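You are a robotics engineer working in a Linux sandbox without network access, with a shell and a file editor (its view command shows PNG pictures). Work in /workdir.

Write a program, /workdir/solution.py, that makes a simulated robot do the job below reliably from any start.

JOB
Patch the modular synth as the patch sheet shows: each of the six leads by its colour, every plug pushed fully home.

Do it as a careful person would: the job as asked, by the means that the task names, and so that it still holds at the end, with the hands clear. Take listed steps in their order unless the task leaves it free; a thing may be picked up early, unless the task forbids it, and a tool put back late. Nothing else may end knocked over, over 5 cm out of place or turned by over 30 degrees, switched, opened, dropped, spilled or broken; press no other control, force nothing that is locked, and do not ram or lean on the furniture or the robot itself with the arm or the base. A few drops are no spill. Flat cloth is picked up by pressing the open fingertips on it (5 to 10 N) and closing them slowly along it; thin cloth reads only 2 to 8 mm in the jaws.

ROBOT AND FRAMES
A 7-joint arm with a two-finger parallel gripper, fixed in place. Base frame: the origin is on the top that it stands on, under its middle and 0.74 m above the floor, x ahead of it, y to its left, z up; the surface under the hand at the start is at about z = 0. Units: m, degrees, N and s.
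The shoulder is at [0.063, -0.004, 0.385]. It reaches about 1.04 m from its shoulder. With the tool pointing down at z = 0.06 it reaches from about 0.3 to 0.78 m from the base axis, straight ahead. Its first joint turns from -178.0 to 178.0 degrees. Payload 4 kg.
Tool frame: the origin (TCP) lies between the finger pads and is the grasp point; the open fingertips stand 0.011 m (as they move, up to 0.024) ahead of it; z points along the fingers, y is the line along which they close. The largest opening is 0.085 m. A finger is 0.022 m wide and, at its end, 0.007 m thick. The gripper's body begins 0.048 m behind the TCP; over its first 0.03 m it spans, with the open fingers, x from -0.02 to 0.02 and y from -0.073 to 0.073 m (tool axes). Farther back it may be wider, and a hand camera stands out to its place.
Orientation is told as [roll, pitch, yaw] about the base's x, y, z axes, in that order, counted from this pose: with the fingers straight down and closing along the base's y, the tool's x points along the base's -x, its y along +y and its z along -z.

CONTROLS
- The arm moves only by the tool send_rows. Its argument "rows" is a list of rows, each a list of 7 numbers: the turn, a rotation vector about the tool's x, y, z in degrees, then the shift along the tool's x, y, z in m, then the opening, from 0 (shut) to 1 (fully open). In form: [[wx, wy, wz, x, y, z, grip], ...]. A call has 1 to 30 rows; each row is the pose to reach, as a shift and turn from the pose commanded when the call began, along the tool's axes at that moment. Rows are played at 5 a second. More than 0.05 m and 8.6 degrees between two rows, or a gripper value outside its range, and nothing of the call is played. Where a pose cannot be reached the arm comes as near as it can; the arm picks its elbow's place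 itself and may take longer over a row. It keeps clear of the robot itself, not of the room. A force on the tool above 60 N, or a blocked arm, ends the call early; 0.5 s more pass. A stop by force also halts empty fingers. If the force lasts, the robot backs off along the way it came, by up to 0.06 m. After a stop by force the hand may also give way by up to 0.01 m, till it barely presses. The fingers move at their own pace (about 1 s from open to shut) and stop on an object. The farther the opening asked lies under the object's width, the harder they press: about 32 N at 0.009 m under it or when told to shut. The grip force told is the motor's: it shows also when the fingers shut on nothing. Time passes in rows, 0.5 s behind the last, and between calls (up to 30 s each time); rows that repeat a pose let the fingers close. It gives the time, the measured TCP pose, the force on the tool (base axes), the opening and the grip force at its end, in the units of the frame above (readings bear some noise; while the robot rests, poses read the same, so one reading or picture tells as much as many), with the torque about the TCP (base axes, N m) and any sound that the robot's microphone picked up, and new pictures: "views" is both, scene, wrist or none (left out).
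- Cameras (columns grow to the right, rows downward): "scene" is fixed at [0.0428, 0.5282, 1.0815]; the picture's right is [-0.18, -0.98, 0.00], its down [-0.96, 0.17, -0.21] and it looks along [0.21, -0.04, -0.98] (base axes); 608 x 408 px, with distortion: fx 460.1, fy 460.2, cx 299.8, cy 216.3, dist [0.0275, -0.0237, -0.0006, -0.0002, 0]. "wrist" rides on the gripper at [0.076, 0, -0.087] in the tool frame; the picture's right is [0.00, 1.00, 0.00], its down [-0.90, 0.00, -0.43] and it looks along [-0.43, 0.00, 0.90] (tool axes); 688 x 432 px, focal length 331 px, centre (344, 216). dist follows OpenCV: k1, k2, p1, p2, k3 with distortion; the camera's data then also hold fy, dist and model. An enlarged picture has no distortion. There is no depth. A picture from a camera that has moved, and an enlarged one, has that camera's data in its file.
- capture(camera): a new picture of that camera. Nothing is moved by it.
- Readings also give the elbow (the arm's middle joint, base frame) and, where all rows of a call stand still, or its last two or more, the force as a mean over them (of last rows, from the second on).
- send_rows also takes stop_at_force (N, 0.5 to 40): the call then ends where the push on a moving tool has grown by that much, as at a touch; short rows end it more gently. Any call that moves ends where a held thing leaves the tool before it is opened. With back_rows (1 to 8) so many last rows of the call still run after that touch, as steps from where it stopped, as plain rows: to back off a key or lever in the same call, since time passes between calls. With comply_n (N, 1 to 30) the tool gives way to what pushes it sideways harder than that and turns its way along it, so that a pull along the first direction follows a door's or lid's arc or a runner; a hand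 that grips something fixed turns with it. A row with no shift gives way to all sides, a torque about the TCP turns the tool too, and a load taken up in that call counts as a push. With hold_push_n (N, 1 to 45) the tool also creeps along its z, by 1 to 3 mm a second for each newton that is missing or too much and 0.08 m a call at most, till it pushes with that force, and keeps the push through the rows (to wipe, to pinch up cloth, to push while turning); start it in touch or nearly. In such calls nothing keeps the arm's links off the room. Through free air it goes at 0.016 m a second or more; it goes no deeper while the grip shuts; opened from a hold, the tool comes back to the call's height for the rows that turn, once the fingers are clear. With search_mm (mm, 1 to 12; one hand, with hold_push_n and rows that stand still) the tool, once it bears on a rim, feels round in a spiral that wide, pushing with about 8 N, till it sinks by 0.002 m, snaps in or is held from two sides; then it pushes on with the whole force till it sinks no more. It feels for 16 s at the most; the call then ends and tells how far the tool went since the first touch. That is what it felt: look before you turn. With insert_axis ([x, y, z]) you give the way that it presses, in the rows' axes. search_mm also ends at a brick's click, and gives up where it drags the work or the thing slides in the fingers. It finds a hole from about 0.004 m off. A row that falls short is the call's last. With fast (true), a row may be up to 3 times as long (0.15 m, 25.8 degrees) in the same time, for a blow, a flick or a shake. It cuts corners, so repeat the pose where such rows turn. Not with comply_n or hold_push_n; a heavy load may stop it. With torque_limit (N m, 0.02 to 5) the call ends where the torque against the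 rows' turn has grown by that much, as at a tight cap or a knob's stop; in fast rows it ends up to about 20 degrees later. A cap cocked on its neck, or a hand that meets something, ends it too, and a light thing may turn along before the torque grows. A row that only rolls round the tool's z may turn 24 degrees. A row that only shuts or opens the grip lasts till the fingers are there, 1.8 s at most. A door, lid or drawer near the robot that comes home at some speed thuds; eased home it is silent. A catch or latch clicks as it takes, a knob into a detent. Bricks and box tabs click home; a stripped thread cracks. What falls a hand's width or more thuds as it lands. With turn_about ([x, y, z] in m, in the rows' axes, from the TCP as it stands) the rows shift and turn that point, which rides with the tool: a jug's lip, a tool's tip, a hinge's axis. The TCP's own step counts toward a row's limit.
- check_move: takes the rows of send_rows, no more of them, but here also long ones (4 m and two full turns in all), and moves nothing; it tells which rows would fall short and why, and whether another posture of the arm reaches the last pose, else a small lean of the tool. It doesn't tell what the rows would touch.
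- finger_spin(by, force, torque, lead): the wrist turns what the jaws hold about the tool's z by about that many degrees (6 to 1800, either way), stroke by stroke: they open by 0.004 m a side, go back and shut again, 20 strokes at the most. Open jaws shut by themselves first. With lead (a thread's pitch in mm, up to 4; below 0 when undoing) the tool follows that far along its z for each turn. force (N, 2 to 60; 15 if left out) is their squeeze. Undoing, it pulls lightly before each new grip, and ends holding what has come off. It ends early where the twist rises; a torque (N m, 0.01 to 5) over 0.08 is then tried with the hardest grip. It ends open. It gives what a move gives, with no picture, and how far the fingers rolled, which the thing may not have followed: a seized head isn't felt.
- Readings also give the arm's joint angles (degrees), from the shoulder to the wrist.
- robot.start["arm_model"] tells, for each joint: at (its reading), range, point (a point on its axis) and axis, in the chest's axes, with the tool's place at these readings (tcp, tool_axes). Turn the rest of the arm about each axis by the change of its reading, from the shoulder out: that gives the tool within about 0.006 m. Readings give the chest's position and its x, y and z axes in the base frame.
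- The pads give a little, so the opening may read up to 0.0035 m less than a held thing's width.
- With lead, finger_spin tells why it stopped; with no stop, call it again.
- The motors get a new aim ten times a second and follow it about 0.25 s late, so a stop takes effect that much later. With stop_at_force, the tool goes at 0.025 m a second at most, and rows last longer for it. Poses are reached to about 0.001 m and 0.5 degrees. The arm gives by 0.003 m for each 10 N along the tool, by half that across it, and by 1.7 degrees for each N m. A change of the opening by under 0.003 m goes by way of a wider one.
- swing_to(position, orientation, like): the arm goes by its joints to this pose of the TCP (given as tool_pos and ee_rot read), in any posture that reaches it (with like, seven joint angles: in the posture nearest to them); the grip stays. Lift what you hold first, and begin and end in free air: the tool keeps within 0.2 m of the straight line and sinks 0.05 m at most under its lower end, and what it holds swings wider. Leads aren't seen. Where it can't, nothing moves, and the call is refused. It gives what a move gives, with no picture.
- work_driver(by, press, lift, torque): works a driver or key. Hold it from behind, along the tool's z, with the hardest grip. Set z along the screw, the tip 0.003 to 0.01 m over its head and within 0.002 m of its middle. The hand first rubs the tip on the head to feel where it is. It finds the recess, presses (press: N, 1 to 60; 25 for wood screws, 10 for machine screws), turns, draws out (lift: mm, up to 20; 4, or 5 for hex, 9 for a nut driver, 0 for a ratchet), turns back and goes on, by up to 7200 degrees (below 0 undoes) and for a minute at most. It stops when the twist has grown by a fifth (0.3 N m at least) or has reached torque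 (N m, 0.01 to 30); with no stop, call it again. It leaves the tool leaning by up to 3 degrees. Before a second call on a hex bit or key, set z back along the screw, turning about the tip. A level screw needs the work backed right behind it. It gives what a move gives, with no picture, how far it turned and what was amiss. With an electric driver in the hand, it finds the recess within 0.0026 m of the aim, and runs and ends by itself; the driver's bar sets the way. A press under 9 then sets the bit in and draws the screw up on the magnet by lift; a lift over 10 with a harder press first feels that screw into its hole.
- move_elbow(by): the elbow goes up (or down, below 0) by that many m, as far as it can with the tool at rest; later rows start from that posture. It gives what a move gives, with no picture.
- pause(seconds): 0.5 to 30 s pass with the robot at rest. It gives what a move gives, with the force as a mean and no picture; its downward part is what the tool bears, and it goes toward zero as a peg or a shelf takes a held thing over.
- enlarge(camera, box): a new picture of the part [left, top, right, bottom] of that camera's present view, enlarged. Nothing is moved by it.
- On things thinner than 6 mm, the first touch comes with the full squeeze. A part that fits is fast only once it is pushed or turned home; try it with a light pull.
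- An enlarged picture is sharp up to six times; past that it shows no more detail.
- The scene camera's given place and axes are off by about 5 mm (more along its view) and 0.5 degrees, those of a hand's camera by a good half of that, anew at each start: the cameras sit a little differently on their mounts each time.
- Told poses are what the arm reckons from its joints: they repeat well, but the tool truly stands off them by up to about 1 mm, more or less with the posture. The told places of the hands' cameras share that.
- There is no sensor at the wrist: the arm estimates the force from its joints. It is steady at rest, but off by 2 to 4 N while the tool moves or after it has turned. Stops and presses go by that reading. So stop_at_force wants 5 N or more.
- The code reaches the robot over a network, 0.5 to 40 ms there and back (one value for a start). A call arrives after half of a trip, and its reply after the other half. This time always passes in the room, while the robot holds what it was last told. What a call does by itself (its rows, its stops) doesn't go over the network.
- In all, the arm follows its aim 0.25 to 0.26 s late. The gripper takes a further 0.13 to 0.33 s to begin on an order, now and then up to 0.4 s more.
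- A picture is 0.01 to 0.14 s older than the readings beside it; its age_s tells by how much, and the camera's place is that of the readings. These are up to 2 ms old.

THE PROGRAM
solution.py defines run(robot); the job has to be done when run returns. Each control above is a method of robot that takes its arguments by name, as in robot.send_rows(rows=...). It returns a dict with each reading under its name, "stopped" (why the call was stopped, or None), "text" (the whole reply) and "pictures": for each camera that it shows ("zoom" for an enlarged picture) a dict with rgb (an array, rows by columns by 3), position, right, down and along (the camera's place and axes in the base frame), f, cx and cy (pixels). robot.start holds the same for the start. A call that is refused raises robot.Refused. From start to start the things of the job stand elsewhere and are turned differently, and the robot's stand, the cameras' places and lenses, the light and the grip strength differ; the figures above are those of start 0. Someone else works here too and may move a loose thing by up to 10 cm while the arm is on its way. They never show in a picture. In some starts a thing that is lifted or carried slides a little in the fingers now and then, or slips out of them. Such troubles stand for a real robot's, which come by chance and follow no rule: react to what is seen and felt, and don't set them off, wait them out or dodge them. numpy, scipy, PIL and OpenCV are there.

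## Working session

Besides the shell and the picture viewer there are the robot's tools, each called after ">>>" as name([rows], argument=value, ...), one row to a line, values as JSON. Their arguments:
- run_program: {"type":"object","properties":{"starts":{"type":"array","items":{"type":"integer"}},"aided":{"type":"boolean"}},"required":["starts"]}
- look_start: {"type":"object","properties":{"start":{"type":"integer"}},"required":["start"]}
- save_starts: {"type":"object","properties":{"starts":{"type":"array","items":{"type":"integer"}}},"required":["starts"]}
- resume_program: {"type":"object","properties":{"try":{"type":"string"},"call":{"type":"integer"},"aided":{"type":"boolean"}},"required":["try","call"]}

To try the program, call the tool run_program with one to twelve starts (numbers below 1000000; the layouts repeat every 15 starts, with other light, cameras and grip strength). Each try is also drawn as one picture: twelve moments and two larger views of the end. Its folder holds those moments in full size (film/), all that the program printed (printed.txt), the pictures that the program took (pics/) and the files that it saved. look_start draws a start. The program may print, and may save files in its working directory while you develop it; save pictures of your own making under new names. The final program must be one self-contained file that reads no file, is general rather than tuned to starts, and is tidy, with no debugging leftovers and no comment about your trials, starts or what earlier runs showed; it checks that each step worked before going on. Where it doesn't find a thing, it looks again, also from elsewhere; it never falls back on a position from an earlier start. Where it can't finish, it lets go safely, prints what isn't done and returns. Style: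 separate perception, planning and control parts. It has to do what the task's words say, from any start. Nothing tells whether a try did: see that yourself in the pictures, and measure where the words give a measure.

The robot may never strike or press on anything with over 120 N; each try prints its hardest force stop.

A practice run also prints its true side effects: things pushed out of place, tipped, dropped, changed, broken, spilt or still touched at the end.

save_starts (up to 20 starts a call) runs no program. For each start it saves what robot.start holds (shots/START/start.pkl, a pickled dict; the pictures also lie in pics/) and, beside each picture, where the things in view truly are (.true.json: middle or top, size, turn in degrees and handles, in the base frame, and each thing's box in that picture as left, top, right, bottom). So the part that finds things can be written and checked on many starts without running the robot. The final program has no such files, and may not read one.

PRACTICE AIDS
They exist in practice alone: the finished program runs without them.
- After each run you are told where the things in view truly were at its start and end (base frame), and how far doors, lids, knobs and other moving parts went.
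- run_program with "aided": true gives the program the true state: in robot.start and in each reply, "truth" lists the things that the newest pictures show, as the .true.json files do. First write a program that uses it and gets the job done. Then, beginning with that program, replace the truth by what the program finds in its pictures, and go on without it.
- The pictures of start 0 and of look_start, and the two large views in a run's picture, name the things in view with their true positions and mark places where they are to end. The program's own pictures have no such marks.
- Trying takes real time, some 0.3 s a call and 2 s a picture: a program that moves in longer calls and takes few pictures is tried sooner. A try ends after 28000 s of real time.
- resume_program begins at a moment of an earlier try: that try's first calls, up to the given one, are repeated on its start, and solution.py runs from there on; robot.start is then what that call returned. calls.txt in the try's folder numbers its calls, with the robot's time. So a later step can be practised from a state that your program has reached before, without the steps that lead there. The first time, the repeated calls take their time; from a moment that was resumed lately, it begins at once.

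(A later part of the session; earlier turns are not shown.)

```bash
cd /workdir && cat dev/full.py && cat dev/inject.py && ls dev && ls runs | tail -20
```

```text
_adv=Patcher.advance
def _a(s,colour):
    save_state(s,f'{s.robot.n:03d}',colour=colour); return _adv(s,colour)
Patcher.advance=_a
_adv=Patcher.advance
def _a(s,colour):
    save_state(s,f'{s.robot.n:03d}',colour=colour); return _adv(s,colour)
Patcher.advance=_a
_mv=Arm.move; _RNG=[None]; _DROPS=[0]
def _m(s,waypoints,speed=0.2,opening=None,blend=2,**o):
    if _RNG[0] is None: _RNG[0]=np.random.default_rng(int(np.asarray(s.robot.start['pictures']['scene']['rgb']).sum()))
    if _STACK and _STACK[-1]=='carry' and _DROPS[0]<3 and _RNG[0].random()<0.14:
        _DROPS[0]+=1
        poses=path_rows([s.aim]+list(waypoints),speed*s.ROW_TIME,s.TURN_SPEED*s.ROW_TIME,blend)
        k=int(_RNG[0].integers(3,len(poses)))
        for a in range(0,k,25): s._send(poses[a:min(a+25,k)])
        L('   INJECT drop at',k,'of',len(poses))
        s.set_opening(0.03); s.settle(); s.set_opening(0.0)
        return False
    return _mv(s,waypoints,speed,opening,blend,**o)
Arm.move=_m
base.py
brief.py
e1.py
e2.py
e3.py
e4.py
e5.py
e6.py
e7.py
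e8.py
e9.py
full.py
geo.py
hand.set
herr.py
inject.py
kin.py
lay.pkl
lay.py
lib.py
log.py
mont.py
sub.py
t_col.py
t_f.py
t_find.py
t_g.py
t_gap.py
t_hand.py
t_hand2.py
t_insp.py
t_map.py
t_moved.py
t_p.py
t_plan.py
t_pol.py
t_prof.py
t_q.py
t_sheet.py
t_syn.py
x_res.py
x_swing.py
019_start2315
019_start3426
019_start4537
019_start5648
020_start2315
021_start2315
022_start208
023_start208
023_start213
023_start2315
023_start3426
023_start6762
023_start7870
024_start300
024_start301
024_start305
024_start309
024_start311
024_start314
025_start305
```

```bash
cd /workdir && cat src/a_head.py src/b_see.py src/c_colour.py
```

```text
"""Patches the modular synth as its patch sheet shows.

The plugs lie flat and the jacks face up, so each plug is gripped with the hand slanted along it,
turned upright and pushed home.  The file has four parts: perception, planning, control, and the job.
Lengths are in metres and angles in radians unless a name says otherwise.
"""
import copy
import itertools
from dataclasses import dataclass

import cv2
import numpy as np
from scipy.optimize import least_squares
from scipy.spatial.transform import Rotation

MM = 0.001
DEG = np.pi / 180
UP = np.array([0.0, 0.0, 1.0])

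# Hue of each lead, in degrees.
HUES = {"yellow": 41.0, "green": 128.0, "red": 2.0, "blue": 212.0, "orange": 21.0, "purple": 268.0}

# A plug, along its axis from the front face of its body; the pin points the positive way.
PIN_LENGTH, PIN_RADIUS = 14 * MM, 1.75 * MM
BODY_LENGTH, BODY_RADIUS = 23 * MM, 5.5 * MM
SLEEVE_END, SLEEVE_RADIUS = 32 * MM, 3.1 * MM
CABLE_LENGTH = 222 * MM

# The synth's frame: origin on the panel at the first output jack, u along the rows, v to the back.
JACK_PITCH, ROW_PITCH, COLUMNS = 28 * MM, 40 * MM, 10
OUTPUTS, INPUTS = 0, 1
JACKS = [(row, column) for row in (OUTPUTS, INPUTS) for column in range(COLUMNS)]
JACKS_MIDDLE = np.array([(COLUMNS - 1) * JACK_PITCH, ROW_PITCH, 0.0]) / 2
HOLE_RADIUS, NUT_RADIUS = 2.3 * MM, 4.75 * MM
PANEL_U, PANEL_V, PANEL_HEIGHT = (-14 * MM, 266 * MM), (-26 * MM, 134 * MM), 56 * MM
BAND_V = (-19 * MM, 17.5 * MM)
KNOB_V, KNOB_RADIUS, KNOB_HEIGHT = 90 * MM, 9 * MM, 17 * MM
CHEEK_WIDTH, CHEEK_HEIGHT = 10 * MM, 4 * MM
TRAY_RIM, TRAY_HEIGHT = 20 * MM, 8 * MM

# The hand, in the tool frame.
TOOL_DOWN = np.diag([-1.0, 1.0, -1.0])
FULL_OPENING = 85 * MM
WIDE_OPENING, PICK_OPENING, RELEASE_OPENING = 30 * MM, 22 * MM, 17 * MM
JAW_AXIS = np.array([0.0, 1.0, 0.0])
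PAD_CORNER = np.array([-11 * MM, 0.0, 24 * MM])
PAD_SPOT = np.array([-7 * MM, 0.0, 20 * MM])  # about where the pads press on a plug


def unit(v):
    v = np.asarray(v, float)
    return v / np.maximum(np.linalg.norm(v, axis=-1, keepdims=True), 1e-12)


def turn(rotvec):
    return Rotation.from_rotvec(rotvec).as_matrix()


def rotvec_of(matrix):
    return Rotation.from_matrix(matrix).as_rotvec()


def heading(azimuth, elevation=0.0):
    """Unit vector(s) with the given azimuth and elevation."""
    azimuth, elevation = np.broadcast_arrays(azimuth, elevation)
    flat = np.cos(elevation)
    return np.stack([flat * np.cos(azimuth), flat * np.sin(azimuth), np.sin(elevation)], -1)


def azimuth_of(v):
    return np.arctan2(v[..., 1], v[..., 0])


def wrapped(angle):
    return (angle + np.pi) % (2 * np.pi) - np.pi


def distance(a, b):
    return np.linalg.norm(np.asarray(a) - b, axis=-1)


def segment_gap(points, a, b):
    """Distances from points to the segment from a to b."""
    along = np.clip(((points - a) * (b - a)).sum(-1) / np.maximum(((b - a) ** 2).sum(-1), 1e-12), 0, 1)
    return distance(points, a + along[..., None] * (b - a))


@dataclass
class Pose:
    """A frame: its origin p and its axes (the columns of R) in the base frame."""
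    p: np.ndarray
    R: np.ndarray

    def to_base(self, points):
        return np.asarray(points) @ self.R.T + self.p

    def to_local(self, points):
        return (np.asarray(points) - self.p) @ self.R

    def shifted(self, by):
        return Pose(self.p + by, self.R)

    def turned(self, rotvec, pivot):
        return Pose(pivot + turn(rotvec) @ (self.p - pivot), turn(rotvec) @ self.R)

    def toward(self, other, share):
        return Pose(self.p + share * (other.p - self.p), self.R @ turn(share * rotvec_of(self.R.T @ other.R)))

    def angle_to(self, other):
        return np.linalg.norm(rotvec_of(self.R.T @ other.R))


@dataclass
class Plug:
    """The middle of a plug's front face, the direction of its pin, and how well the pictures show it."""
    face: np.ndarray
    axis: np.ndarray
    score: float = 0.0

    def point(self, along):
        return self.face + np.multiply.outer(along, self.axis)

    @property
    def middle(self):
        return self.point(-BODY_LENGTH / 2)

    @property
    def tail(self):
        return self.point(-SLEEVE_END)

    def seen_from(self, frame):
        return Plug(frame.to_local(self.face), self.axis @ frame.R, self.score)

    def carried_by(self, frame):
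        return Plug(frame.to_base(self.face), frame.R @ self.axis, self.score)


def jack_place(jack):
    """A jack (row, column) in the synth's frame."""
    return np.array([jack[1] * JACK_PITCH, jack[0] * ROW_PITCH, 0.0])


class Setback(Exception):
    """A step did not work out."""


# ----------------------------------------------------------------------------------------------------
# Perception
# ----------------------------------------------------------------------------------------------------

class View:
    """A picture with its camera; `mount` (a turn and a shift) corrects the camera's told place."""

    def __init__(self, picture, mount=np.zeros(6)):
        self.rgb = np.asarray(picture["rgb"], np.float32) / 255
        axes = np.column_stack([picture["right"], picture["down"], picture["along"]])
        self.told = Pose(np.array(picture["position"], float), Rotation.from_matrix(axes).as_matrix())
        self.focal = np.array([picture["f"], picture.get("fy", picture["f"])])
        self.centre = np.array([picture["cx"], picture["cy"]]) - 0.5
        self.radial = np.asarray(picture.get("dist", np.zeros(2)), float)[:2]
        self.visible = np.ones(self.rgb.shape[:2], np.float32)
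        self.remount(mount)

    def remount(self, mount):
        self.camera = Pose(self.told.to_base(mount[3:]), self.told.R @ turn(mount[:3]))

    def mask_fingers(self, tool, opening):
        """Marks the part of a wrist picture that the hand hides."""
        hidden = np.zeros(self.visible.shape, np.uint8)
        inner = opening / 2
        blocks = [((-12 * MM, 12 * MM), (side * inner, side * (inner + 15 * MM)), (-20 * MM, 25 * MM))
                  for side in (-1, 1)]
        blocks.append(((-0.1, 15 * MM), (-0.07, 0.07), (-0.05, -19 * MM)))
        for block in blocks:
            corners = self.project(tool.to_base(list(itertools.product(*block))))
            cv2.fillConvexPoly(hidden, cv2.convexHull(corners.astype(np.int32)), 1)
        self.visible = 1 - cv2.dilate(hidden, np.ones((3, 3))).astype(np.float32)

    def project(self, points):
        local = self.camera.to_local(points)
        flat = local[..., :2] / np.maximum(local[..., 2:], 1e-3)
        if self.radial.any():
            r2 = np.minimum((flat ** 2).sum(-1, keepdims=True), 1.5)
            flat = flat * (1 + self.radial[0] * r2 + self.radial[1] * r2 ** 2)
        return flat * self.focal + self.centre

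    def ray(self, pixel):
        flat = (np.asarray(pixel) - self.centre) / self.focal
        return unit(np.concatenate([flat, np.ones_like(flat[..., :1])], -1) @ self.camera.R.T)

    def sight_to_level(self, point, height):
        """Where the line of sight through a point reaches a height."""
        sight = point - self.camera.p
        return point + sight * (height - point[2]) / sight[2]

    def sample(self, image, points):
        """The values of `image` (as large as this view) at a 2-D array of points in space."""
        pixels = np.clip(self.project(points), -9, 9999).astype(np.float32)
        return cv2.remap(image, pixels, None, cv2.INTER_LINEAR)


def plane_grid(frame, u_range, v_range, step):
    """Points on the xy plane of a frame; rows of the result run along its y."""
    u, v = np.meshgrid(np.arange(u_range[0], u_range[1] + step / 2, step),
                       np.arange(v_range[0], v_range[1] + step / 2, step))
    return frame.to_base(np.stack([u, v, np.zeros_like(u)], -1))


def peak_of(scores):
    """The column and row of an array's maximum, to a fraction of a cell, and the maximum."""
    row, column = np.unravel_index(np.argmax(scores), scores.shape)
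    place = np.array([column, row], float)
    for k, line in enumerate((scores[row, max(column - 1, 0):column + 2], scores[max(row - 1, 0):row + 2, column])):
        if len(line) == 3:
            place[k] += 0.5 * (line[2] - line[0]) / max(2 * line[1] - line[0] - line[2], 1e-9)
    return place, scores[row, column]


def panel_brightness(u, v):
    """Roughly how bright the synth looks from above."""
    on_panel = (u > PANEL_U[0]) & (u < PANEL_U[1]) & (v > PANEL_V[0]) & (v < PANEL_V[1])
    from_column = np.abs((u + JACK_PITCH / 2) % JACK_PITCH - JACK_PITCH / 2)
    from_module = np.abs((u - PANEL_U[0]) % (2 * JACK_PITCH) - JACK_PITCH)
    band = (v > BAND_V[0]) & (v < BAND_V[1]) & (from_module < JACK_PITCH - 1.5 * MM)
    dark = (band & (np.hypot(from_column, v) > NUT_RADIUS)) | (np.hypot(from_column, v - KNOB_V) < KNOB_RADIUS)
    holes = np.hypot(from_column, np.abs(v - ROW_PITCH / 2) - ROW_PITCH / 2) < HOLE_RADIUS + 1 * MM
    return np.where(on_panel & ~dark & ~holes, 1.0, 0.3).astype(np.float32)


def detail_of(image, fine, coarse):
    return cv2.GaussianBlur(image, (0, 0), fine) - cv2.GaussianBlur(image, (0, 0), coarse)


def correlation(image, model, mask):
    """Normalised correlation of a masked model at every place of an image."""
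    model = (model - model[mask > 0].mean()) * mask
    total = cv2.filter2D(image, -1, mask)
    spread = cv2.filter2D(image * image, -1, mask) - total ** 2 / mask.sum() + mask.sum() * 0.02 ** 2
    return cv2.filter2D(image, -1, model) / np.sqrt(spread * (model ** 2).sum())


def spot_synth(view, near=None):
    """The synth's rough frame from one view, and the quality of the match (up to 1).

    It is sought all over the table, or more finely round the frame `near`.
    """
    middle = np.array([np.mean(PANEL_U), np.mean(PANEL_V), 0.0])
    if near is None:
        step, yaws = 2.5 * MM, np.arange(0, 360, 4) * DEG
        points = plane_grid(Pose(PANEL_HEIGHT * UP, np.eye(3)), (-0.2, 0.9), (-0.85, 0.85), step)
    else:
        step, yaws = 1 * MM, azimuth_of(near.R[:, 0]) + np.arange(-4, 4.1, 0.5) * DEG
        points = plane_grid(Pose(near.to_base(middle), np.eye(3)), (-0.21, 0.21), (-0.21, 0.21), step)
    seen = cv2.erode(view.sample(view.visible, points), np.ones((7, 7)))
    top = detail_of(view.sample(view.rgb[..., 2].copy(), points), 1.4, 12 * MM / step)
    top = (top * seen)[::2, ::2]
    patch = plane_grid(Pose(np.zeros(3), np.eye(3)), (-0.18, 0.18), (-0.18, 0.18), step)
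    reach = np.array([np.ptp(PANEL_U), np.ptp(PANEL_V)]) / 2 + 3 * MM
    allowed = view.sample(view.visible, points)[::2, ::2]
    if near is not None:
        allowed = distance(points[::2, ::2], near.to_base(middle)) < 0.9 * JACK_PITCH
    best = (None, -1.0)
    for yaw in yaws:
        axes = turn(yaw * UP)
        local = patch @ axes
        model = panel_brightness(local[..., 0] + middle[0], local[..., 1] + middle[1])
        mask = (np.abs(local[::2, ::2, :2]) < reach).all(-1).astype(np.float32)
        match = correlation(top, detail_of(model, 1.4, 12 * MM / step)[::2, ::2], mask) * allowed
        cell = np.unravel_index(np.argmax(match), match.shape)
        if match[cell] > best[1]:
            best = (Pose(points[::2, ::2][cell] - axes @ middle, axes), float(match[cell]))
    return best


def find_jack(view, synth, jack, within):
    """Where on the panel's plane a jack shows, at most `within` from its place; None if it is not clear.

    Glare can turn a hole bright, so only the roundness of the edges of hole and nut counts.
    """
    step = 0.25 * MM
    half = within + NUT_RADIUS + 1 * MM
    frame = Pose(synth.to_base(jack_place(jack)), synth.R)
    points = plane_grid(frame, (-half, half), (-half, half), step)
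    pixel = distance(frame.p, view.camera.p) / view.focal[0]
    grey = cv2.GaussianBlur(view.sample(view.rgb, points).mean(-1), (0, 0), max(1.0, 0.5 * pixel / step))
    slope = np.stack(np.gradient(grey)[::-1], -1) * view.sample(view.visible, points)[..., None]
    slope /= np.linalg.norm(slope, axis=-1, keepdims=True) + 0.004
    size = int(round((NUT_RADIUS + 1 * MM) / step))
    offset = np.stack(np.meshgrid(*[np.arange(-size, size + 1) * step] * 2), -1)
    roundness = 0
    for radius in (HOLE_RADIUS, NUT_RADIUS):
        ring = np.exp(-0.5 * ((np.linalg.norm(offset, axis=-1) - radius) / (0.3 * MM)) ** 2)
        kernel = unit(offset) * (ring / ring.sum())[..., None]
        roundness += sum(cv2.filter2D(slope[..., k], -1, kernel[..., k]) for k in range(2)) ** 2 / 2
    place, quality = peak_of(np.sqrt(roundness[size:-size, size:-size]))
    shift = (place + size) * step - half
    if quality < 0.45 or np.abs(shift).max() > within - step:
        return None
    return frame.to_base([*shift, 0.0])


def find_jacks(view, synth, jacks, within):
    """The places of those jacks that show."""
    found = {jack: find_jack(view, synth, jack, within) for jack in jacks}
    return {jack: place for jack, place in found.items() if place is not None}


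def fit_synth(views, rough, jacks):
    """Fits the synth's frame and the hand camera's mount to the given jacks in several views.

    Returns the frame and the mount; None if too few jacks show or they do not fit.
    """
    sightings, columns = [], []
    for view in views:
        near, _ = spot_synth(view, rough)
        found = find_jacks(view, near, jacks, 7 * MM)
        if len(found) >= 0.4 * len(jacks):
            sightings.append((view, np.array([jack_place(j) for j in found]), view.project(list(found.values()))))
            columns += [column for _, column in found]
    if len(sightings) < 3 or np.ptp(columns) < np.ptp([column for _, column in jacks]):
        return None

    def frame_of(x):
        return Pose(x[:3], turn(x[3] * UP))

    def misses(x):
        parts = []
        for view, places, pixels in sightings:
            view.remount(x[4:])
            parts.append((view.project(frame_of(x).to_base(places)) - pixels).ravel())
        return np.concatenate(parts + [x[4:7] / (0.4 * DEG), x[7:] / (3 * MM)])

    fit = least_squares(misses, np.r_[rough.p, azimuth_of(rough.R[:, 0]), np.zeros(6)], loss="soft_l1", x_scale=MM)
    return (frame_of(fit.x), fit.x[4:]) if np.median(np.abs(fit.fun)) < 0.5 else None


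def colour_map(view, colour):
    """How strongly each pixel shows a lead's colour, from 0 to 1."""
    rgb = cv2.GaussianBlur(view.rgb, (0, 0), 0.7)
    hue, saturation, value = cv2.split(cv2.cvtColor(rgb, cv2.COLOR_RGB2HSV))
    burnt = np.clip((rgb[..., 0] - 0.95) / 0.04, 0, 1) * (hue < 70)  # a clipped red channel raises warm hues
    off = (hue * (1 - 0.17 * burnt) - HUES[colour] + 180) % 360 - 180
    others = (np.array([h for name, h in HUES.items() if name != colour]) - HUES[colour]) % 360
    leeway = np.where(off > 0, min(others.min(), 70), min(360 - others.max(), 70)) * 0.5
    return (saturation * value / (value + 0.06) * np.exp(-np.abs(off / leeway) ** 3)).astype(np.float32)


def colour_dots(view, colour):
    """The pixels at the middles of the compact patches of a colour."""
    strength = colour_map(view, colour) * view.visible
    strength = cv2.morphologyEx(strength, cv2.MORPH_OPEN, cv2.getStructuringElement(cv2.MORPH_ELLIPSE, (5, 5)))
    strength = cv2.morphologyEx(strength, cv2.MORPH_TOPHAT, np.ones((25, 25)))
    patches = (strength > 0.15) & (strength > 0.6 * cv2.dilate(strength, np.ones((15, 15))))
    _, _, stats, middles = cv2.connectedComponentsWithStats(patches.astype(np.uint8))
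    width, height, area = stats[1:, 2:].T
    return middles[1:][(area > 20) & (area < 600) & (area > 0.35 * np.maximum(width, height) ** 2)]


def crossings(first, first_pixels, second, second_pixels, within):
    """The points where lines of sight of two views pass within a distance of each other."""
    a, b = first.ray(first_pixels)[:, None], second.ray(second_pixels)[None]
    base = second.camera.p - first.camera.p
    cosine = (a * b).sum(-1)
    on_a = first.camera.p + a * ((a @ base - cosine * (b @ base)) / (1 - cosine ** 2))[..., None]
    on_b = second.camera.p + b * ((cosine * (a @ base) - b @ base) / (1 - cosine ** 2))[..., None]
    ahead = ((on_a - first.camera.p) * a).sum(-1) > 0.1
    return ((on_a + on_b) / 2)[ahead & (distance(on_a, on_b) < within)]


def dot_rows(dots):
    """Level rows that hold one dot of each colour; `dots` lists the points of each colour."""
    rows = {}
    for one, other in itertools.combinations(dots, 2):
        for a, b in itertools.product(one, other):
            if not 0.1 < distance(a, b) < 0.5 or abs(a[2] - b[2]) > 0.06 * distance(a, b):
                continue
            gaps = [segment_gap(points, a, b) for points in dots]
            if max(gap.min() for gap in gaps) < 6 * MM:
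                picks = tuple(int(np.argmin(gap)) for gap in gaps)
                rows[picks] = np.array([points[k] for points, k in zip(dots, picks)])
    return list(rows.values())


@dataclass
class Sheet:
    """The patch sheet: its frame (like the synth's), its jack pitch, and each colour's two jacks."""
    frame: Pose
    pitch: float
    patch: dict


def read_sheet(first, second):
    """Reads the patch sheet from two views, by the coloured dots on its two rows of jacks; else None."""
    dots = [crossings(first, colour_dots(first, c), second, colour_dots(second, c), 9 * MM) for c in HUES]
    dots = [points[(points[:, 2] > 0.03) & (points[:, 2] < 0.35)] for points in dots]
    if min(map(len, dots)) < 2:
        return None
    for lower, upper in itertools.permutations(dot_rows(dots), 2):
        if 0.02 < upper[:, 2].mean() - lower[:, 2].mean() < 0.09:
            sheet = sheet_from_rows(lower, upper, (first, second))
            if sheet:
                return sheet
    return None


def sheet_from_rows(lower, upper, views):
    """Lays the jack grid over two rows of dots; the outputs' dark band tells where its columns begin."""
    along = np.linalg.svd(np.vstack([lower - lower.mean(0), upper - upper.mean(0)]))[2][0]
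    rise = upper.mean(0) - lower.mean(0)
    rise -= along * (rise @ along)
    along = along * np.sign(np.cross(along, rise) @ (views[0].camera.p - lower[0]))
    axes = np.column_stack([along, unit(rise), np.cross(along, unit(rise))])
    places = (np.vstack([lower, upper]) - lower.mean(0)) @ along
    for span in range(len(HUES) - 1, COLUMNS):
        pitch = np.ptp(places) / span
        steps = (places - places.min()) / pitch
        if np.abs(steps - steps.round()).max() < 0.2:
            break
    else:
        return None
    best = (0.0, None, None)
    for first_column in range(COLUMNS - span):
        frame = Pose(lower.mean(0) + along * (places.min() - first_column * pitch), axes)
        probes = frame.to_base([[[column * pitch, v * pitch, 0] for column in range(COLUMNS)] for v in (-0.35, -0.85)])
        shades = [view.sample(view.rgb, probes).mean(-1) for view in views]
        contrast = np.max([1 - band / (paper + 0.01) for band, paper in shades], axis=0).min()
        best = max(best, (contrast, frame, first_column), key=lambda option: option[0])
    contrast, frame, first_column = best
    columns = (steps.round().astype(int) + (first_column or 0)).reshape(2, -1).tolist()
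    if contrast < 0.15 or min(len(set(row)) for row in columns) < len(HUES):
        return None
    return Sheet(frame, pitch, {c: ((OUTPUTS, out), (INPUTS, into)) for c, out, into in zip(HUES, *columns)})
```

```bash
cd /workdir && cat src/d_plug.py src/m_plan.py src/n_path.py
```

```text
def outline_part(part, along, radius, angle=0.0, forward=0.0):
    """Mirrored pairs of points on a plug's outline, given in mm and degrees.

    The angle goes round the axis from the side to the front; `forward` is the share of the outward direction
    that lies along the axis.
    """
    part, along, radius, angle, forward = np.broadcast_arrays(part, np.atleast_1d(along), radius, angle, forward)
    return np.vstack([np.column_stack([part + (part == 0) * mirrored, along * MM, radius * MM,
                                       np.abs(180 * mirrored - angle) * DEG if mirrored else angle * DEG, forward])
                      for mirrored in (0, 1)])


# Parts: 0 and 1 the body's sides, 2 its face, 3 its shoulders, 4 the sleeve, 5 the sleeve's end, 6 the pin.
COLOURED_OUTLINE = np.vstack([
    outline_part(0, [-2.5, -7, -11.5, -16, -20.5], 5.5), outline_part(2, -0.1, 5.4, [45, 62], 1.0),
    outline_part(3, -23.3, 4.6, -15, -0.7), outline_part(4, [-28, -31], [3.15, 2.8])])
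WHOLE_OUTLINE = np.vstack([
    COLOURED_OUTLINE, outline_part(2, -0.1, 5.4, 30, 1.0), outline_part(5, [-31.8, -33.4], [2.7, 1.8]),
    outline_part(5, -32.2, 2.65, [-32, 70], -1.0), outline_part(6, [6, 11], 1.7), outline_part(6, 13.3, 1.2, 0, 0.5),
    outline_part(6, 14, 0.5, 80, 1.0)])
HELD_OUTLINE = np.vstack([
    outline_part(2, -0.3, 5.2, [25, 38, 50, 62, 72], 1.0), outline_part(3, [-22.9, -23.6], [5.0, 4.3], -12, -0.7),
    outline_part(3, -24.3, 3.6, [45, 75], -1.0), outline_part(4, [-27, -29, -31], [3.25, 3.05, 2.8]),
    outline_part(5, -32.2, 2.65, [20, 45, 75], -1.0), outline_part(6, [4, 7.5, 11], 1.7),
    outline_part(6, [12.9, 13.4, 13.75, 13.95], [1.55, 1.2, 0.75, 0.25], 0, [0.35, 0.65, 0.85, 1.0])])


def outline_points(table, faces, axes, eye):
    """Where the outline points of plugs lie as seen from `eye`, and the directions across and along the outline."""
    _, along, radius, angle, forward = table.T
    sight = unit(faces - eye)
    side = unit(np.cross(axes, sight))
    front = np.cross(side, axes) * -np.sign((sight * axes).sum(-1, keepdims=True))
    offsets = np.column_stack([along, radius * np.cos(angle), radius * np.sin(angle)]) @ np.stack([axes, side, front], 1)
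    sideways = np.sqrt(1 - forward ** 2) * np.sign(np.cos(angle))
    flat = np.stack([side, np.cross(sight, side)], 1)
    return faces[:, None] + offsets, np.column_stack([sideways, forward]) @ flat, np.column_stack([-forward, sideways]) @ flat


def varied(plug, amounts, shifts=np.eye(3) * 3 * MM, turns=np.eye(3) * 12 * DEG):
    """Faces and axes of a plug that is shifted and turned about its middle; each row of amounts weighs the ways."""
    axes = turn(amounts[:, len(shifts):] @ turns) @ plug.axis
    return plug.middle + amounts[:, :len(shifts)] @ shifts + axes * BODY_LENGTH / 2, axes


class PlugFinder:
    """Finds the plugs of one colour by laying a plug's outline over the edges in several views."""

    WEIGHTS = np.array([0.27, 0.27, 0.2, 0.1, 0.16])
    HELD_WEIGHTS = np.array([0.0, 0.0, 0.7, 0.0, 0.3])

    def __init__(self, views, colour):
        self.views = views
        self.maps = [np.dstack([colour_map(view, colour), view.visible]) for view in views]
        self.shades = [np.dstack([cv2.GaussianBlur(np.sqrt(view.rgb), (0, 0), 0.8), view.visible]) for view in views]
        self.random = np.random.default_rng(0)

    def colour_drop(self, faces, axes, reach, part_weights=WEIGHTS):
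        """For each plug pose, the colour's drop across its outline: a geometric mean over parts and views."""
        parts = (COLOURED_OUTLINE[:, :1] == np.arange(len(part_weights))).astype(np.float32)
        total, count = 0.0, 0.0
        for view, strength in zip(self.views, self.maps):
            points, outward, _ = outline_points(COLOURED_OUTLINE, faces, axes, view.camera.p)
            inside, outside = (view.sample(strength, points + way * reach * outward) for way in (-1, 1))
            seen = inside[..., 1] * outside[..., 1]
            drop = (np.clip(inside[..., 0] - outside[..., 0], -0.1, 0.4) * seen) @ parts / (seen @ parts + 1e-3)
            broadside = np.linalg.norm(np.cross(axes, unit(faces - view.camera.p)), axis=1, keepdims=True)
            weights = part_weights * (seen @ parts) / parts.sum(0)
            total = total + (weights * np.log(np.maximum(drop, 0) * np.minimum(broadside / 0.7, 1) + 0.02)).sum(1)
            count = count + weights.sum(1)
        needed = 0.8 * min(len(self.views), 2)
        return np.exp((total + np.maximum(needed - count, 0) * np.log(0.02)) / np.maximum(count, needed)) - 0.02

    def edge_share(self, faces, axes, reach, table=WHOLE_OUTLINE, outermost=False):
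        """For each plug pose, the share of its outline along which the pictures have an edge.

        With `outermost`, an edge counts less where another one follows just outside it.
        """
        total, count = 0.0, 0.0
        for view, shades in zip(self.views, self.shades):
            points, *directions = outline_points(table, faces, axes, view.camera.p)
            step = max(reach, distance(faces[0], view.camera.p) / view.focal[0])
            a, b, c, d = (view.sample(shades, points + way * step * direction) for direction in directions for way in (-1, 1))
            across, along, seen = distance(a[..., :3], b[..., :3]), distance(c[..., :3], d[..., :3]), a[..., 3] * b[..., 3]
            if outermost:
                along += 0.5 * distance(view.sample(shades, points + 3 * step * directions[0])[..., :3], b[..., :3])
            total = total + (np.maximum(across - along, 0) / (across + along + 0.04) * seen).mean(1)
            count = count + seen.mean(1)
        return total / np.maximum(count, 0.8 * min(len(self.views), 2))

    def likeness(self, faces, axes, reach):
        return self.edge_share(faces, axes, reach) * (np.maximum(self.colour_drop(faces, axes, 1.2 * MM), 0) / 0.4) ** 0.4

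    def climb(self, rate, mean, spread, reaches):
        """Improves a vector of amounts by sampling; `rate` takes an array of such vectors and a reach."""
        spread = np.eye(len(mean)) * spread ** 2
        for reach in reaches:
            trials = self.random.multivariate_normal(mean, spread, 160)
            best = trials[np.argsort(-rate(trials, reach))[:20]]
            spread = 0.25 * spread + 0.75 * (best - mean).T @ (best - mean) / len(best)
            mean = best.mean(0)
        return mean

    def fit(self, guess, measure, spread, reaches):
        amounts = self.climb(lambda trials, reach: measure(*varied(guess, trials), reach), np.zeros(6), spread, reaches)
        faces, axes = varied(guess, amounts[None])
        return Plug(faces[0], axes[0], float(measure(faces, axes, reaches[-1])[0]))

    def refine(self, guess):
        """The best fit to the colour near a guess."""
        return self.fit(guess, self.colour_drop, 0.8, np.linspace(2.2, 0.9, 9) * MM)

    def polish(self, plug):
        """Fits a refined plug to the very edges."""
        return self.fit(plug, self.likeness, 0.45, np.maximum(np.linspace(0.8, 0.0, 14), 0.25) * MM)

    def in_hand(self, held, tool):
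        """The plug in the tool frame, after it has slid and turned between the pads from the pose `held`.

        One view hardly shows its distance, so poses whose axis still passes the same spot of the pads are preferred.
        """
        reach = (held.face - PAD_SPOT) @ held.axis
        pivot = held.point(-reach) * [1, 0, 1]
        sight = unit(pivot - tool.to_local(self.views[0].camera.p))
        units, spread = np.array([MM, MM, MM, DEG, DEG]), np.array([3, 1.5, 0.8, 8, 6])
        usual = np.array([reach, 0, 0, 0, np.arctan2(held.axis[0], held.axis[2])]) / units

        def plugs(trials):
            ahead, aside, deeper, yaw, pitch = (trials * units).T
            axes = heading(pitch, yaw)[:, [1, 2, 0]]
            return pivot + ahead[:, None] * axes + np.outer(aside, JAW_AXIS) + np.outer(deeper, sight), axes

        def rate(trials, reach):
            faces, axes = plugs(trials)
            faces, axes = tool.to_base(faces), axes @ tool.R.T
            colour = np.maximum(self.colour_drop(faces, axes, 0.8 * MM, self.HELD_WEIGHTS), 0) + 0.01
            oddness = np.log1p(((trials - usual) / spread) ** 2).sum(1)
            return self.edge_share(faces, axes, reach, HELD_OUTLINE, True) * (colour / 0.4) ** 0.25 - 0.01 * oddness

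        def sweep(middle, reach, keep=1, **ranges):
            """The best trials on a grid; each named amount varies by (span, step)."""
            lines = [np.arange(-span, span + step / 2, step)
                     for span, step in (ranges.get(name, (0, 1)) for name in ("ahead", "aside", "deeper", "yaw", "pitch"))]
            trials = middle + np.stack(np.meshgrid(*lines), -1).reshape(-1, len(lines))
            return trials[np.argsort(-rate(trials, reach))[:keep]]

        ends = []
        for trial in sweep(usual, 0.45 * MM, 3, ahead=(14, 0.7), aside=(2, 0.5), yaw=(18, 1.5)):
            trial = sweep(np.r_[trial[:-1], 45], 0.3 * MM, ahead=(9, 0.3), pitch=(45, 1))
            trial = sweep(trial, 0.3 * MM, ahead=(0.6, 0.3), aside=(3, 0.2), yaw=(8, 0.5))
            trial = sweep(trial, 0.25 * MM, ahead=(4.5, 0.3), deeper=(6, 1.5), pitch=(20, 1))
            ends.append(self.climb(rate, trial[0], np.array([0.2, 0.2, 0.3, 0.5, 1]), [0.2 * MM] * 5))
        scores = rate(np.array(ends), 0.2 * MM)
        faces, axes = plugs(ends[np.argmax(scores)][None])
        return Plug(faces[0], axes[0], float(scores.max()))

    def lumps(self, centre, half, heights, is_free):
        """Free points where all views that see them show a lump of the colour as thick as a plug, the best first."""
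        step, layers, grids = 2 * MM, [], []
        for z in heights:
            grids.append(plane_grid(Pose(np.r_[centre[:2], z], np.eye(3)), (-half, half), (-half, half), step))
            tops = np.array([view.sample(strength, grids[-1]) for view, strength in zip(self.views, self.maps)])
            thick = [cv2.morphologyEx(top[..., 0].copy(), cv2.MORPH_OPEN, np.ones((3, 3))) for top in tops]
            lumpy, seen = np.array([detail_of(top, 1.5, 4.0) for top in thick]), tops[..., 1] > 0.5
            layers.append(np.where(seen, lumpy, 1.0).min(0) * (seen.sum(0) >= min(len(self.views), 2)))
        layers, grids = np.array(layers), np.array(grids)
        peaks = (layers > 0.02) & (layers == [cv2.dilate(layer, np.ones((5, 5))) for layer in layers])
        points = grids[peaks][np.argsort(-layers[peaks])]
        found = []
        for point in points[is_free(points)]:
            if len(found) < 30 and (not found or distance(found, point).min() > 7 * MM):
                found.append(point)
        return found

    def at_jack(self, mouth):
        """The upright plug that fits best in a jack, however far it stands out."""
        play = np.arange(-1.5, 1.6, 0.75) * MM
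        faces = mouth + np.array(list(itertools.product(play, play, np.arange(-2 * MM, PIN_LENGTH, 0.5 * MM))))
        scores = self.likeness(faces, np.tile(-UP, (len(faces), 1)), 0.4 * MM)
        return Plug(faces[np.argmax(scores)], -UP, float(scores.max()))

    def search(self, centre, half, top, is_free, hints):
        """The plugs in a square round `centre`, the clearest first.

        `is_free` tells at which points a plug can be, and `hints` are poses that are worth a try.
        """
        guesses = []
        for point in self.lumps(centre, half, np.arange(6 * MM, top, 4 * MM), is_free):
            for dips in ((-10, 15), (-30, 90)):
                axes = heading(self.random.uniform(0, 2 * np.pi, 400), -self.random.uniform(*dips, 400) * DEG)
                faces = point + self.random.uniform(4, 19, (400, 1)) * MM * axes + self.random.normal(0, 1.2 * MM, (400, 3))
                scores = self.colour_drop(faces, axes, 2.6 * MM)
                guesses.append(Plug(faces[np.argmax(scores)], axes[np.argmax(scores)], scores.max()))
        fits = [self.refine(guess) for guess in clearest(guesses)[:12] + hints]
        fits += [self.refine(Plug(fit.point(-BODY_LENGTH), -fit.axis)) for fit in clearest(fits)[:4]]
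        fits = [self.polish(fit) for fit in clearest(fits)[:8]]
        plugs = []
        for fit in clearest(fits):
            if is_free(fit.point(np.array([-4, -12, -20]) * MM)).all() and all(
                    distance(fit.middle, plug.middle) > 15 * MM for plug in plugs):
                plugs.append(fit)
        return plugs


def clearest(plugs):
    return sorted(plugs, key=lambda plug: -plug.score)


# ----------------------------------------------------------------------------------------------------
# Planning
# ----------------------------------------------------------------------------------------------------

class Kinematics:
    """The arm's geometry.  All methods work on batches: one posture or pose to a row."""

    WRIST_ROOM = 0.29

    def __init__(self, start):
        model = start["arm_model"]
        chest = Pose(np.array(start["chest position"]), np.array(start["chest axes"]).T)
        self.reference = np.radians(model["at"])
        self.limits = np.radians(model["range"]).T
        self.points = chest.to_base(model["point"])
        self.axes = unit(model["axis"]) @ chest.R.T
        self.tool = Pose(chest.to_base(model["tcp"]), chest.R @ np.array(model["tool_axes"]).T)
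        tcp, axes, joints, _ = (part[0] for part in self.forward(np.zeros((1, 7))))
        self.shoulder, self.stretched_axes = np.r_[joints[0, :2], joints[1, 2]], axes
        self.upper_arm, self.forearm, self.hand = np.diff([joints[1, 2], joints[3, 2], joints[5, 2], tcp[2]])

    def forward(self, q):
        """The tool's places and axes, and the joints' places and axes."""
        R, t = np.tile(np.eye(3), (len(q), 1, 1)), np.zeros((len(q), 3))
        points, axes = [], []
        for point, axis, angle in zip(self.points, self.axes, (q - self.reference).T):
            points.append(R @ point + t)
            axes.append(R @ axis)
            skew = np.cross(np.eye(3), axis)
            angle = angle[:, None, None]
            R = R @ (np.eye(3) + np.sin(angle) * skew + (1 - np.cos(angle)) * (skew @ skew))
            t = points[-1] - R @ point
        return R @ self.tool.p + t, R @ self.tool.R, np.stack(points, 1), np.stack(axes, 1)

    def pose_at(self, q):
        p, R, _, _ = self.forward(q[None])
        return Pose(p[0], R[0])

    def follow(self, q, p, R, rounds=2):
        """The postures after least joint motion to nearby poses, as the arm itself picks them."""
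        for _ in range(rounds):
            tcp, tool_axes, points, axes = self.forward(q)
            miss = np.concatenate([p - tcp, rotvec_of(R @ tool_axes.transpose(0, 2, 1))], -1)
            columns = np.concatenate([np.cross(axes, tcp[:, None] - points), axes], -1)
            square = columns.transpose(0, 2, 1) @ columns + 1e-5 * np.eye(6)
            q = q + (columns @ np.linalg.solve(square, miss[..., None]))[..., 0]
        return q

    def postures(self, p, R, swivels):
        """Postures for the poses, for each swivel of the elbow and both bends of the wrist.

        Returns those within the joints' ranges, and for each the index of its pose.
        """
        index, swivel, bend = (a.ravel() for a in np.meshgrid(np.arange(len(p)), swivels, (1, -1)))
        span = (p - self.hand * R[:, :, 2] - self.shoulder)[index]
        length = np.linalg.norm(span, axis=1)
        fold = (length ** 2 - self.upper_arm ** 2 - self.forearm ** 2) / (2 * self.upper_arm * self.forearm)
        elbow = np.arccos(np.clip(fold, -1, 1))
        across = unit(np.cross(UP, span))
        hinge = across * np.cos(swivel)[:, None] + np.cross(unit(span), across) * np.sin(swivel)[:, None]
        lift = np.arctan2(self.forearm * np.sin(elbow), self.upper_arm + self.forearm * np.cos(elbow))
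        upper = unit(span) * np.cos(lift)[:, None] + np.cross(unit(span), hinge) * np.sin(lift)[:, None]
        upper_axes = np.stack([np.cross(hinge, upper), hinge, upper], -1)
        fore_axes = upper_axes @ turn(np.outer(elbow, [0, 1, 0]))
        shoulder = self._ball_angles(upper_axes, np.where((upper[:, :2] * span[:, :2]).sum(1) < 0, -1, 1))
        wrist = self._ball_angles(fore_axes.transpose(0, 2, 1) @ R[index] @ self.stretched_axes.T, bend)
        q = np.column_stack([shoulder * [1, 1, -1], elbow, wrist * [-1, 1, -1]])
        keep = (self.leeway(q) > 0) & (np.abs(fold) < 0.97)
        if not keep.any():
            return q[keep], index[keep]
        return self.follow(q[keep], p[index[keep]], R[index[keep]]), index[keep]

    @staticmethod
    def _ball_angles(R, sign):
        """Turns about z, y and z that make up R, the middle one with the given sign."""
        return np.column_stack([np.arctan2(sign * R[:, 1, 2], sign * R[:, 0, 2]),
                                sign * np.arccos(np.clip(R[:, 2, 2], -1, 1)),
                                np.arctan2(sign * R[:, 2, 1], -sign * R[:, 2, 0])])

    def uncramped(self, pose, pivot):
        """The pose, turned about a point as little as it takes to keep the wrist away from the shoulder."""
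        to_wrist, to_shoulder = pose.p - self.hand * pose.R[:, 2] - pivot, self.shoulder - pivot
        a, b = np.linalg.norm([to_wrist, to_shoulder], axis=1)
        wanted, now = np.arccos(np.clip([(a ** 2 + b ** 2 - self.WRIST_ROOM ** 2) / 2, to_wrist @ to_shoulder] / (a * b), -1, 1))
        return pose.turned(max(wanted - now, 0) * unit(np.cross(to_shoulder, to_wrist)), pivot)

    def leeway(self, q):
        """How far the joints keep from the ends of their ranges and from a stretched elbow."""
        ends = np.minimum(q - self.limits[0], self.limits[1] - q).min(-1) - 2 * DEG
        return np.minimum(ends, q[..., 3] - 15 * DEG)


def hand_balls(opening):
    """Balls (x, y, z, radius in the tool frame) that enclose the hand and the space between its pads."""
    pad = opening / 2 / MM
    balls = []
    for a, b in itertools.product((-1, 1), repeat=2):
        balls += [(a * 8, b * (pad + 3.5), 20.5, 3.5)]
        balls += [(a * 4, b * (pad + 7), z, 7.5) for z in (11, 1, -9)]
        balls += [(a * 7, b * (pad + 8), z, 10) for z in (-21, -33)]
        balls += [(a * 11, b * (pad + 8), z, 11) for z in (-48, -63, -78)]
        balls += [(a * 6, b * (pad + 27), -28, 11), (a * 6, b * (pad + 39), -48, 11), (a * 6, b * 59, -70, 13)]
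        balls += [(-52, b * 11, -108 + a * 13, 12)]
    balls += [(x, 0, z, 6) for x in (-4, 4) for z in (11, -4, -19, -34)]
    balls += [(0, y, -85, 27) for y in (-20, 20)]
    balls += [(83, 0, -108, 24), (55, 0, -125, 15)]
    balls += [(60, y, -164, 29) for y in (-25, 25)]
    balls += [(0, 0, z, 46) for z in (-130, -165, -200, -235, -270)]
    return np.array(balls) * MM


class Room:
    """What the arm must keep clear of: a floor, boxes (frame, low, high) and rods (end, end, radius)."""

    UNSURVEYED_HEIGHT, CLUTTER_HEIGHT, LOOP_HEIGHT, CRUISE_HEIGHT = 0.33, 22 * MM, 0.11, 0.21
    STAND = (Pose(np.zeros(3), np.eye(3)), (-0.11, -0.16, -1.0), (0.138, 0.24, 0.103))
    MAST = (np.array([-0.05, 0.17, 0.1]), np.array([-0.05, 0.17, 1.2]), 0.04)

    def __init__(self, kinematics):
        self.kinematics = kinematics
        self.floor = self.UNSURVEYED_HEIGHT
        self.boxes = {"stand": self.STAND}
        self.rods = [self.MAST]

    def gap(self, points):
        """The distance from each point to the nearest thing."""
        gap = points[..., 2] - self.floor
        for frame, low, high in self.boxes.values():
            local = frame.to_local(points)
            out = np.maximum(np.subtract(low, local), local - high)
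            gap = np.minimum(gap, np.linalg.norm(np.maximum(out, 0), axis=-1) + np.minimum(out.max(-1), 0))
        for a, b, radius in self.rods:
            gap = np.minimum(gap, segment_gap(points, a, b) - radius)
        return gap

    def hand_gap(self, p, R, opening):
        balls = hand_balls(opening)
        return (self.gap(p[:, None] + balls[:, :3] @ R.transpose(0, 2, 1)) - balls[:, 3]).min(1)

    def arm_gap(self, q):
        """The gap that the links keep from the room, and the hand from the robot's own column and upper arm."""
        p, R, joints, _ = self.kinematics.forward(q)
        shoulder, elbow, wrist = joints[:, 1:2], joints[:, 3:4], joints[:, 5:6]
        share = np.linspace(0, 1, 6)[:, None]
        links = np.concatenate([elbow + share * (wrist - elbow), elbow + 0.75 * share * (shoulder - elbow)], 1)
        balls = hand_balls(0.0)[::2]
        hand = p[:, None] + balls[:, :3] @ R.transpose(0, 2, 1)
        own = np.minimum(segment_gap(hand, shoulder * [1, 1, 0], shoulder), segment_gap(hand, shoulder, elbow))
        return np.minimum(self.gap(links).min(1) - 0.06, (own - balls[:, 3]).min(1) - 0.07)

    def allows(self, q, opening, margin=0.0):
        p, R, _, _ = self.kinematics.forward(q)
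        return (self.kinematics.leeway(q) > 0) & (self.arm_gap(q) > 0) & (self.hand_gap(p, R, opening) > margin)

    def add_synth(self, synth):
        (left, right), (front, back) = PANEL_U, PANEL_V
        self.boxes["panel"] = (synth, (left, front - 2 * MM, -1.0), (right, back + 2 * MM, 0.0))
        for name, u in (("left cheek", left - CHEEK_WIDTH), ("right cheek", right)):
            self.boxes[name] = (synth, (u, front - 4 * MM, -1.0), (u + CHEEK_WIDTH, back + 4 * MM, CHEEK_HEIGHT))
        low, high = (left - TRAY_RIM, front - TRAY_RIM), (right + TRAY_RIM, back + TRAY_RIM)
        self.boxes["tray"] = (synth, (*low, -1.0), (*high, TRAY_HEIGHT - PANEL_HEIGHT))
        reach = KNOB_RADIUS + 1 * MM
        self.boxes["knobs"] = (synth, (left, KNOB_V - reach, 0.0), (right, KNOB_V + reach, KNOB_HEIGHT + 1 * MM))
        self.boxes["far end"] = (synth, (right + 45 * MM, -0.3, -1.0), (1.0, 0.5, 25 * MM))

    def add_sheet(self, sheet):
        low, high = np.array([(-1.0, -2.7, -4.0), (COLUMNS, 5.4, 0.0)]) * sheet.pitch
        self.boxes["sheet"] = (sheet.frame, low - 12 * MM, high + 12 * MM)

    def set_plugs(self, plugs):
        self.rods = [self.MAST] + [(plug.face, plug.tail, BODY_RADIUS) for plug in plugs]

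    def with_floor(self, floor):
        room = copy.copy(self)
        room.floor = floor
        return room

    def with_loops(self):
        """The room with the space over the panel shut off, where the leads stand in loops."""
        room = copy.copy(self)
        if "panel" in self.boxes:
            synth, low, high = self.boxes["panel"]
            room.boxes = dict(self.boxes, loops=(synth, np.subtract(low, 40 * MM), np.add(high, (40 * MM, 0, self.LOOP_HEIGHT))))
        return room


SWIVELS = np.array([-50, -35, -20, -10, 0, 10, 20, 35, 50]) * DEG


def posture_cost(kinematics, q, current):
    """Prefers short swings, a raised elbow and joints well inside their ranges."""
    cramp = np.maximum(0, 1 - kinematics.leeway(q) / (15 * DEG))
    return np.abs(q - current).max(1) + 0.2 * distance(q, current) + 0.4 * q[:, 2] ** 2 + cramp ** 2


def plan_view(room, current, camera, target, wanted, opening, apart_from, lengthwise):
    """A posture in which the hand camera sees `target` from about `wanted` (a vector from the target).

    `camera` is the camera's frame on the tool.  The line of sight differs well from those in `apart_from`,
    and the picture's long side runs about along `lengthwise` if that is given.
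    """
    lines = [unit(wanted)] + [heading(a * DEG, e * DEG) for e in (80, 68, 55, 42) for a in range(0, 360, 30)]
    lines = np.array([line for line in lines if line @ unit(wanted) > np.cos(40 * DEG)
                      and all(line @ unit(other) < np.cos(22 * DEG) for other in apart_from)]).reshape(-1, 3)
    which, roll, scale = (a.ravel() for a in np.meshgrid(np.arange(len(lines)), np.arange(0, 360, 20) * DEG, (1, 1.25)))
    sight = -lines[which]
    right = unit(np.cross(sight, heading(roll)))
    aim = camera.R @ unit([0, -0.25, 1])
    on_tool = np.column_stack([camera.R[:, 0], np.cross(aim, camera.R[:, 0]), aim])
    R = np.stack([right, np.cross(sight, right), sight], -1) @ on_tool.T
    p = target - sight * (scale * np.linalg.norm(wanted))[:, None] - R @ camera.p
    q, index = room.kinematics.postures(p, R, SWIVELS[2:-2:2])
    off_line = np.arccos(np.clip(-sight[index] @ unit(wanted), -1, 1))
    cost = posture_cost(room.kinematics, q, current) + 3 * off_line + 3 * scale[index]
    if lengthwise is not None:
        cost += 12 * (1 - np.abs(right[index] @ lengthwise))
    return first_allowed(room, q[np.argsort(cost)], opening, 25 * MM)


def first_allowed(room, postures, opening, margin):
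    for k in range(0, len(postures), 100):
        batch = postures[k:k + 100]
        allowed = room.allows(batch, opening, margin)
        if allowed.any():
            return batch[np.argmax(allowed)]
    return None


def plan_swing(room, start, goal, opening):
    """Postures to pass, the goal last, such that straight moves of the joints between them are free; else None."""
    kinematics = room.kinematics
    ends = kinematics.forward(np.array([start, goal]))
    hand_margin = min(25 * MM, room.hand_gap(ends[0], ends[1], opening).min() - 5 * MM)
    arm_margin = min(0.0, room.arm_gap(start[None])[0] - 1 * MM)

    def postures(a, b):
        return np.linspace(a, b, 3 + int(np.abs(b - a).max() / (3 * DEG)))

    def free(a, b):
        p, R, _, _ = kinematics.forward(postures(a, b))
        return room.hand_gap(p, R, opening).min() > hand_margin and room.arm_gap(postures(a, b)).min() > arm_margin

    def nearly_straight(a, b):
        p = kinematics.forward(postures(a, b))[0]
        if segment_gap(p, p[0], p[-1]).max() < 0.17 and p[:, 2].min() > min(p[0, 2], p[-1, 2]) - 0.04:
            return [b]
        return nearly_straight(a, (a + b) / 2) + nearly_straight((a + b) / 2, b)

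    detours = [[]]
    for rise, unfold, shares in itertools.product((10, 20, 35, 50), (0.0, 0.7), ((0.5,), (0.2, 0.8), (0.0, 0.5, 1.0))):
        lift = rise * DEG * np.array([0, -1, 0, -unfold, 0, 0, 0])
        detours.append([start + share * (goal - start) + lift for share in shares])
    scatter = np.random.default_rng(0).normal(size=(300, 7)) * np.linspace(15, 60, 300)[:, None] * DEG
    for detour in detours + [[(start + goal) / 2 + offset] for offset in scatter]:
        route = [start, *detour, goal]
        if (kinematics.leeway(np.array(route[1:])) > 0).all() and all(map(free, route, route[1:])):
            return [q for a, b in zip(route, route[1:]) for q in nearly_straight(a, b)]
    return None


def path_rows(waypoints, step, turn_step, blend):
    """Poses along straight lines through the waypoints, the first left out, at most a step apart.

    Starts, stops and corners are smoothed by two running means over `blend` poses.
    """
    lengths = [max(distance(a.p, b.p) / step, a.angle_to(b) / turn_step, 1e-6) for a, b in zip(waypoints, waypoints[1:])]
    marks = np.r_[0, np.cumsum(lengths)]
    places = np.interp(np.linspace(0, marks[-1], int(np.ceil(marks[-1])) + 1), marks, np.arange(len(marks)))
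    places = np.pad(np.minimum(places, len(lengths) - 1e-9), 2 * blend - 2, "edge")
    line = [waypoints[int(place)].toward(waypoints[int(place) + 1], place % 1) for place in places]
    weights = np.convolve(np.ones(blend), np.ones(blend)) / blend ** 2
    windows = [line[k:k + len(weights)] for k in range(1, len(line) - len(weights) + 1)]
    return [Pose(weights @ [pose.p for pose in window],
                 Rotation.from_matrix([pose.R for pose in window]).mean(weights).as_matrix()) for window in windows]
```

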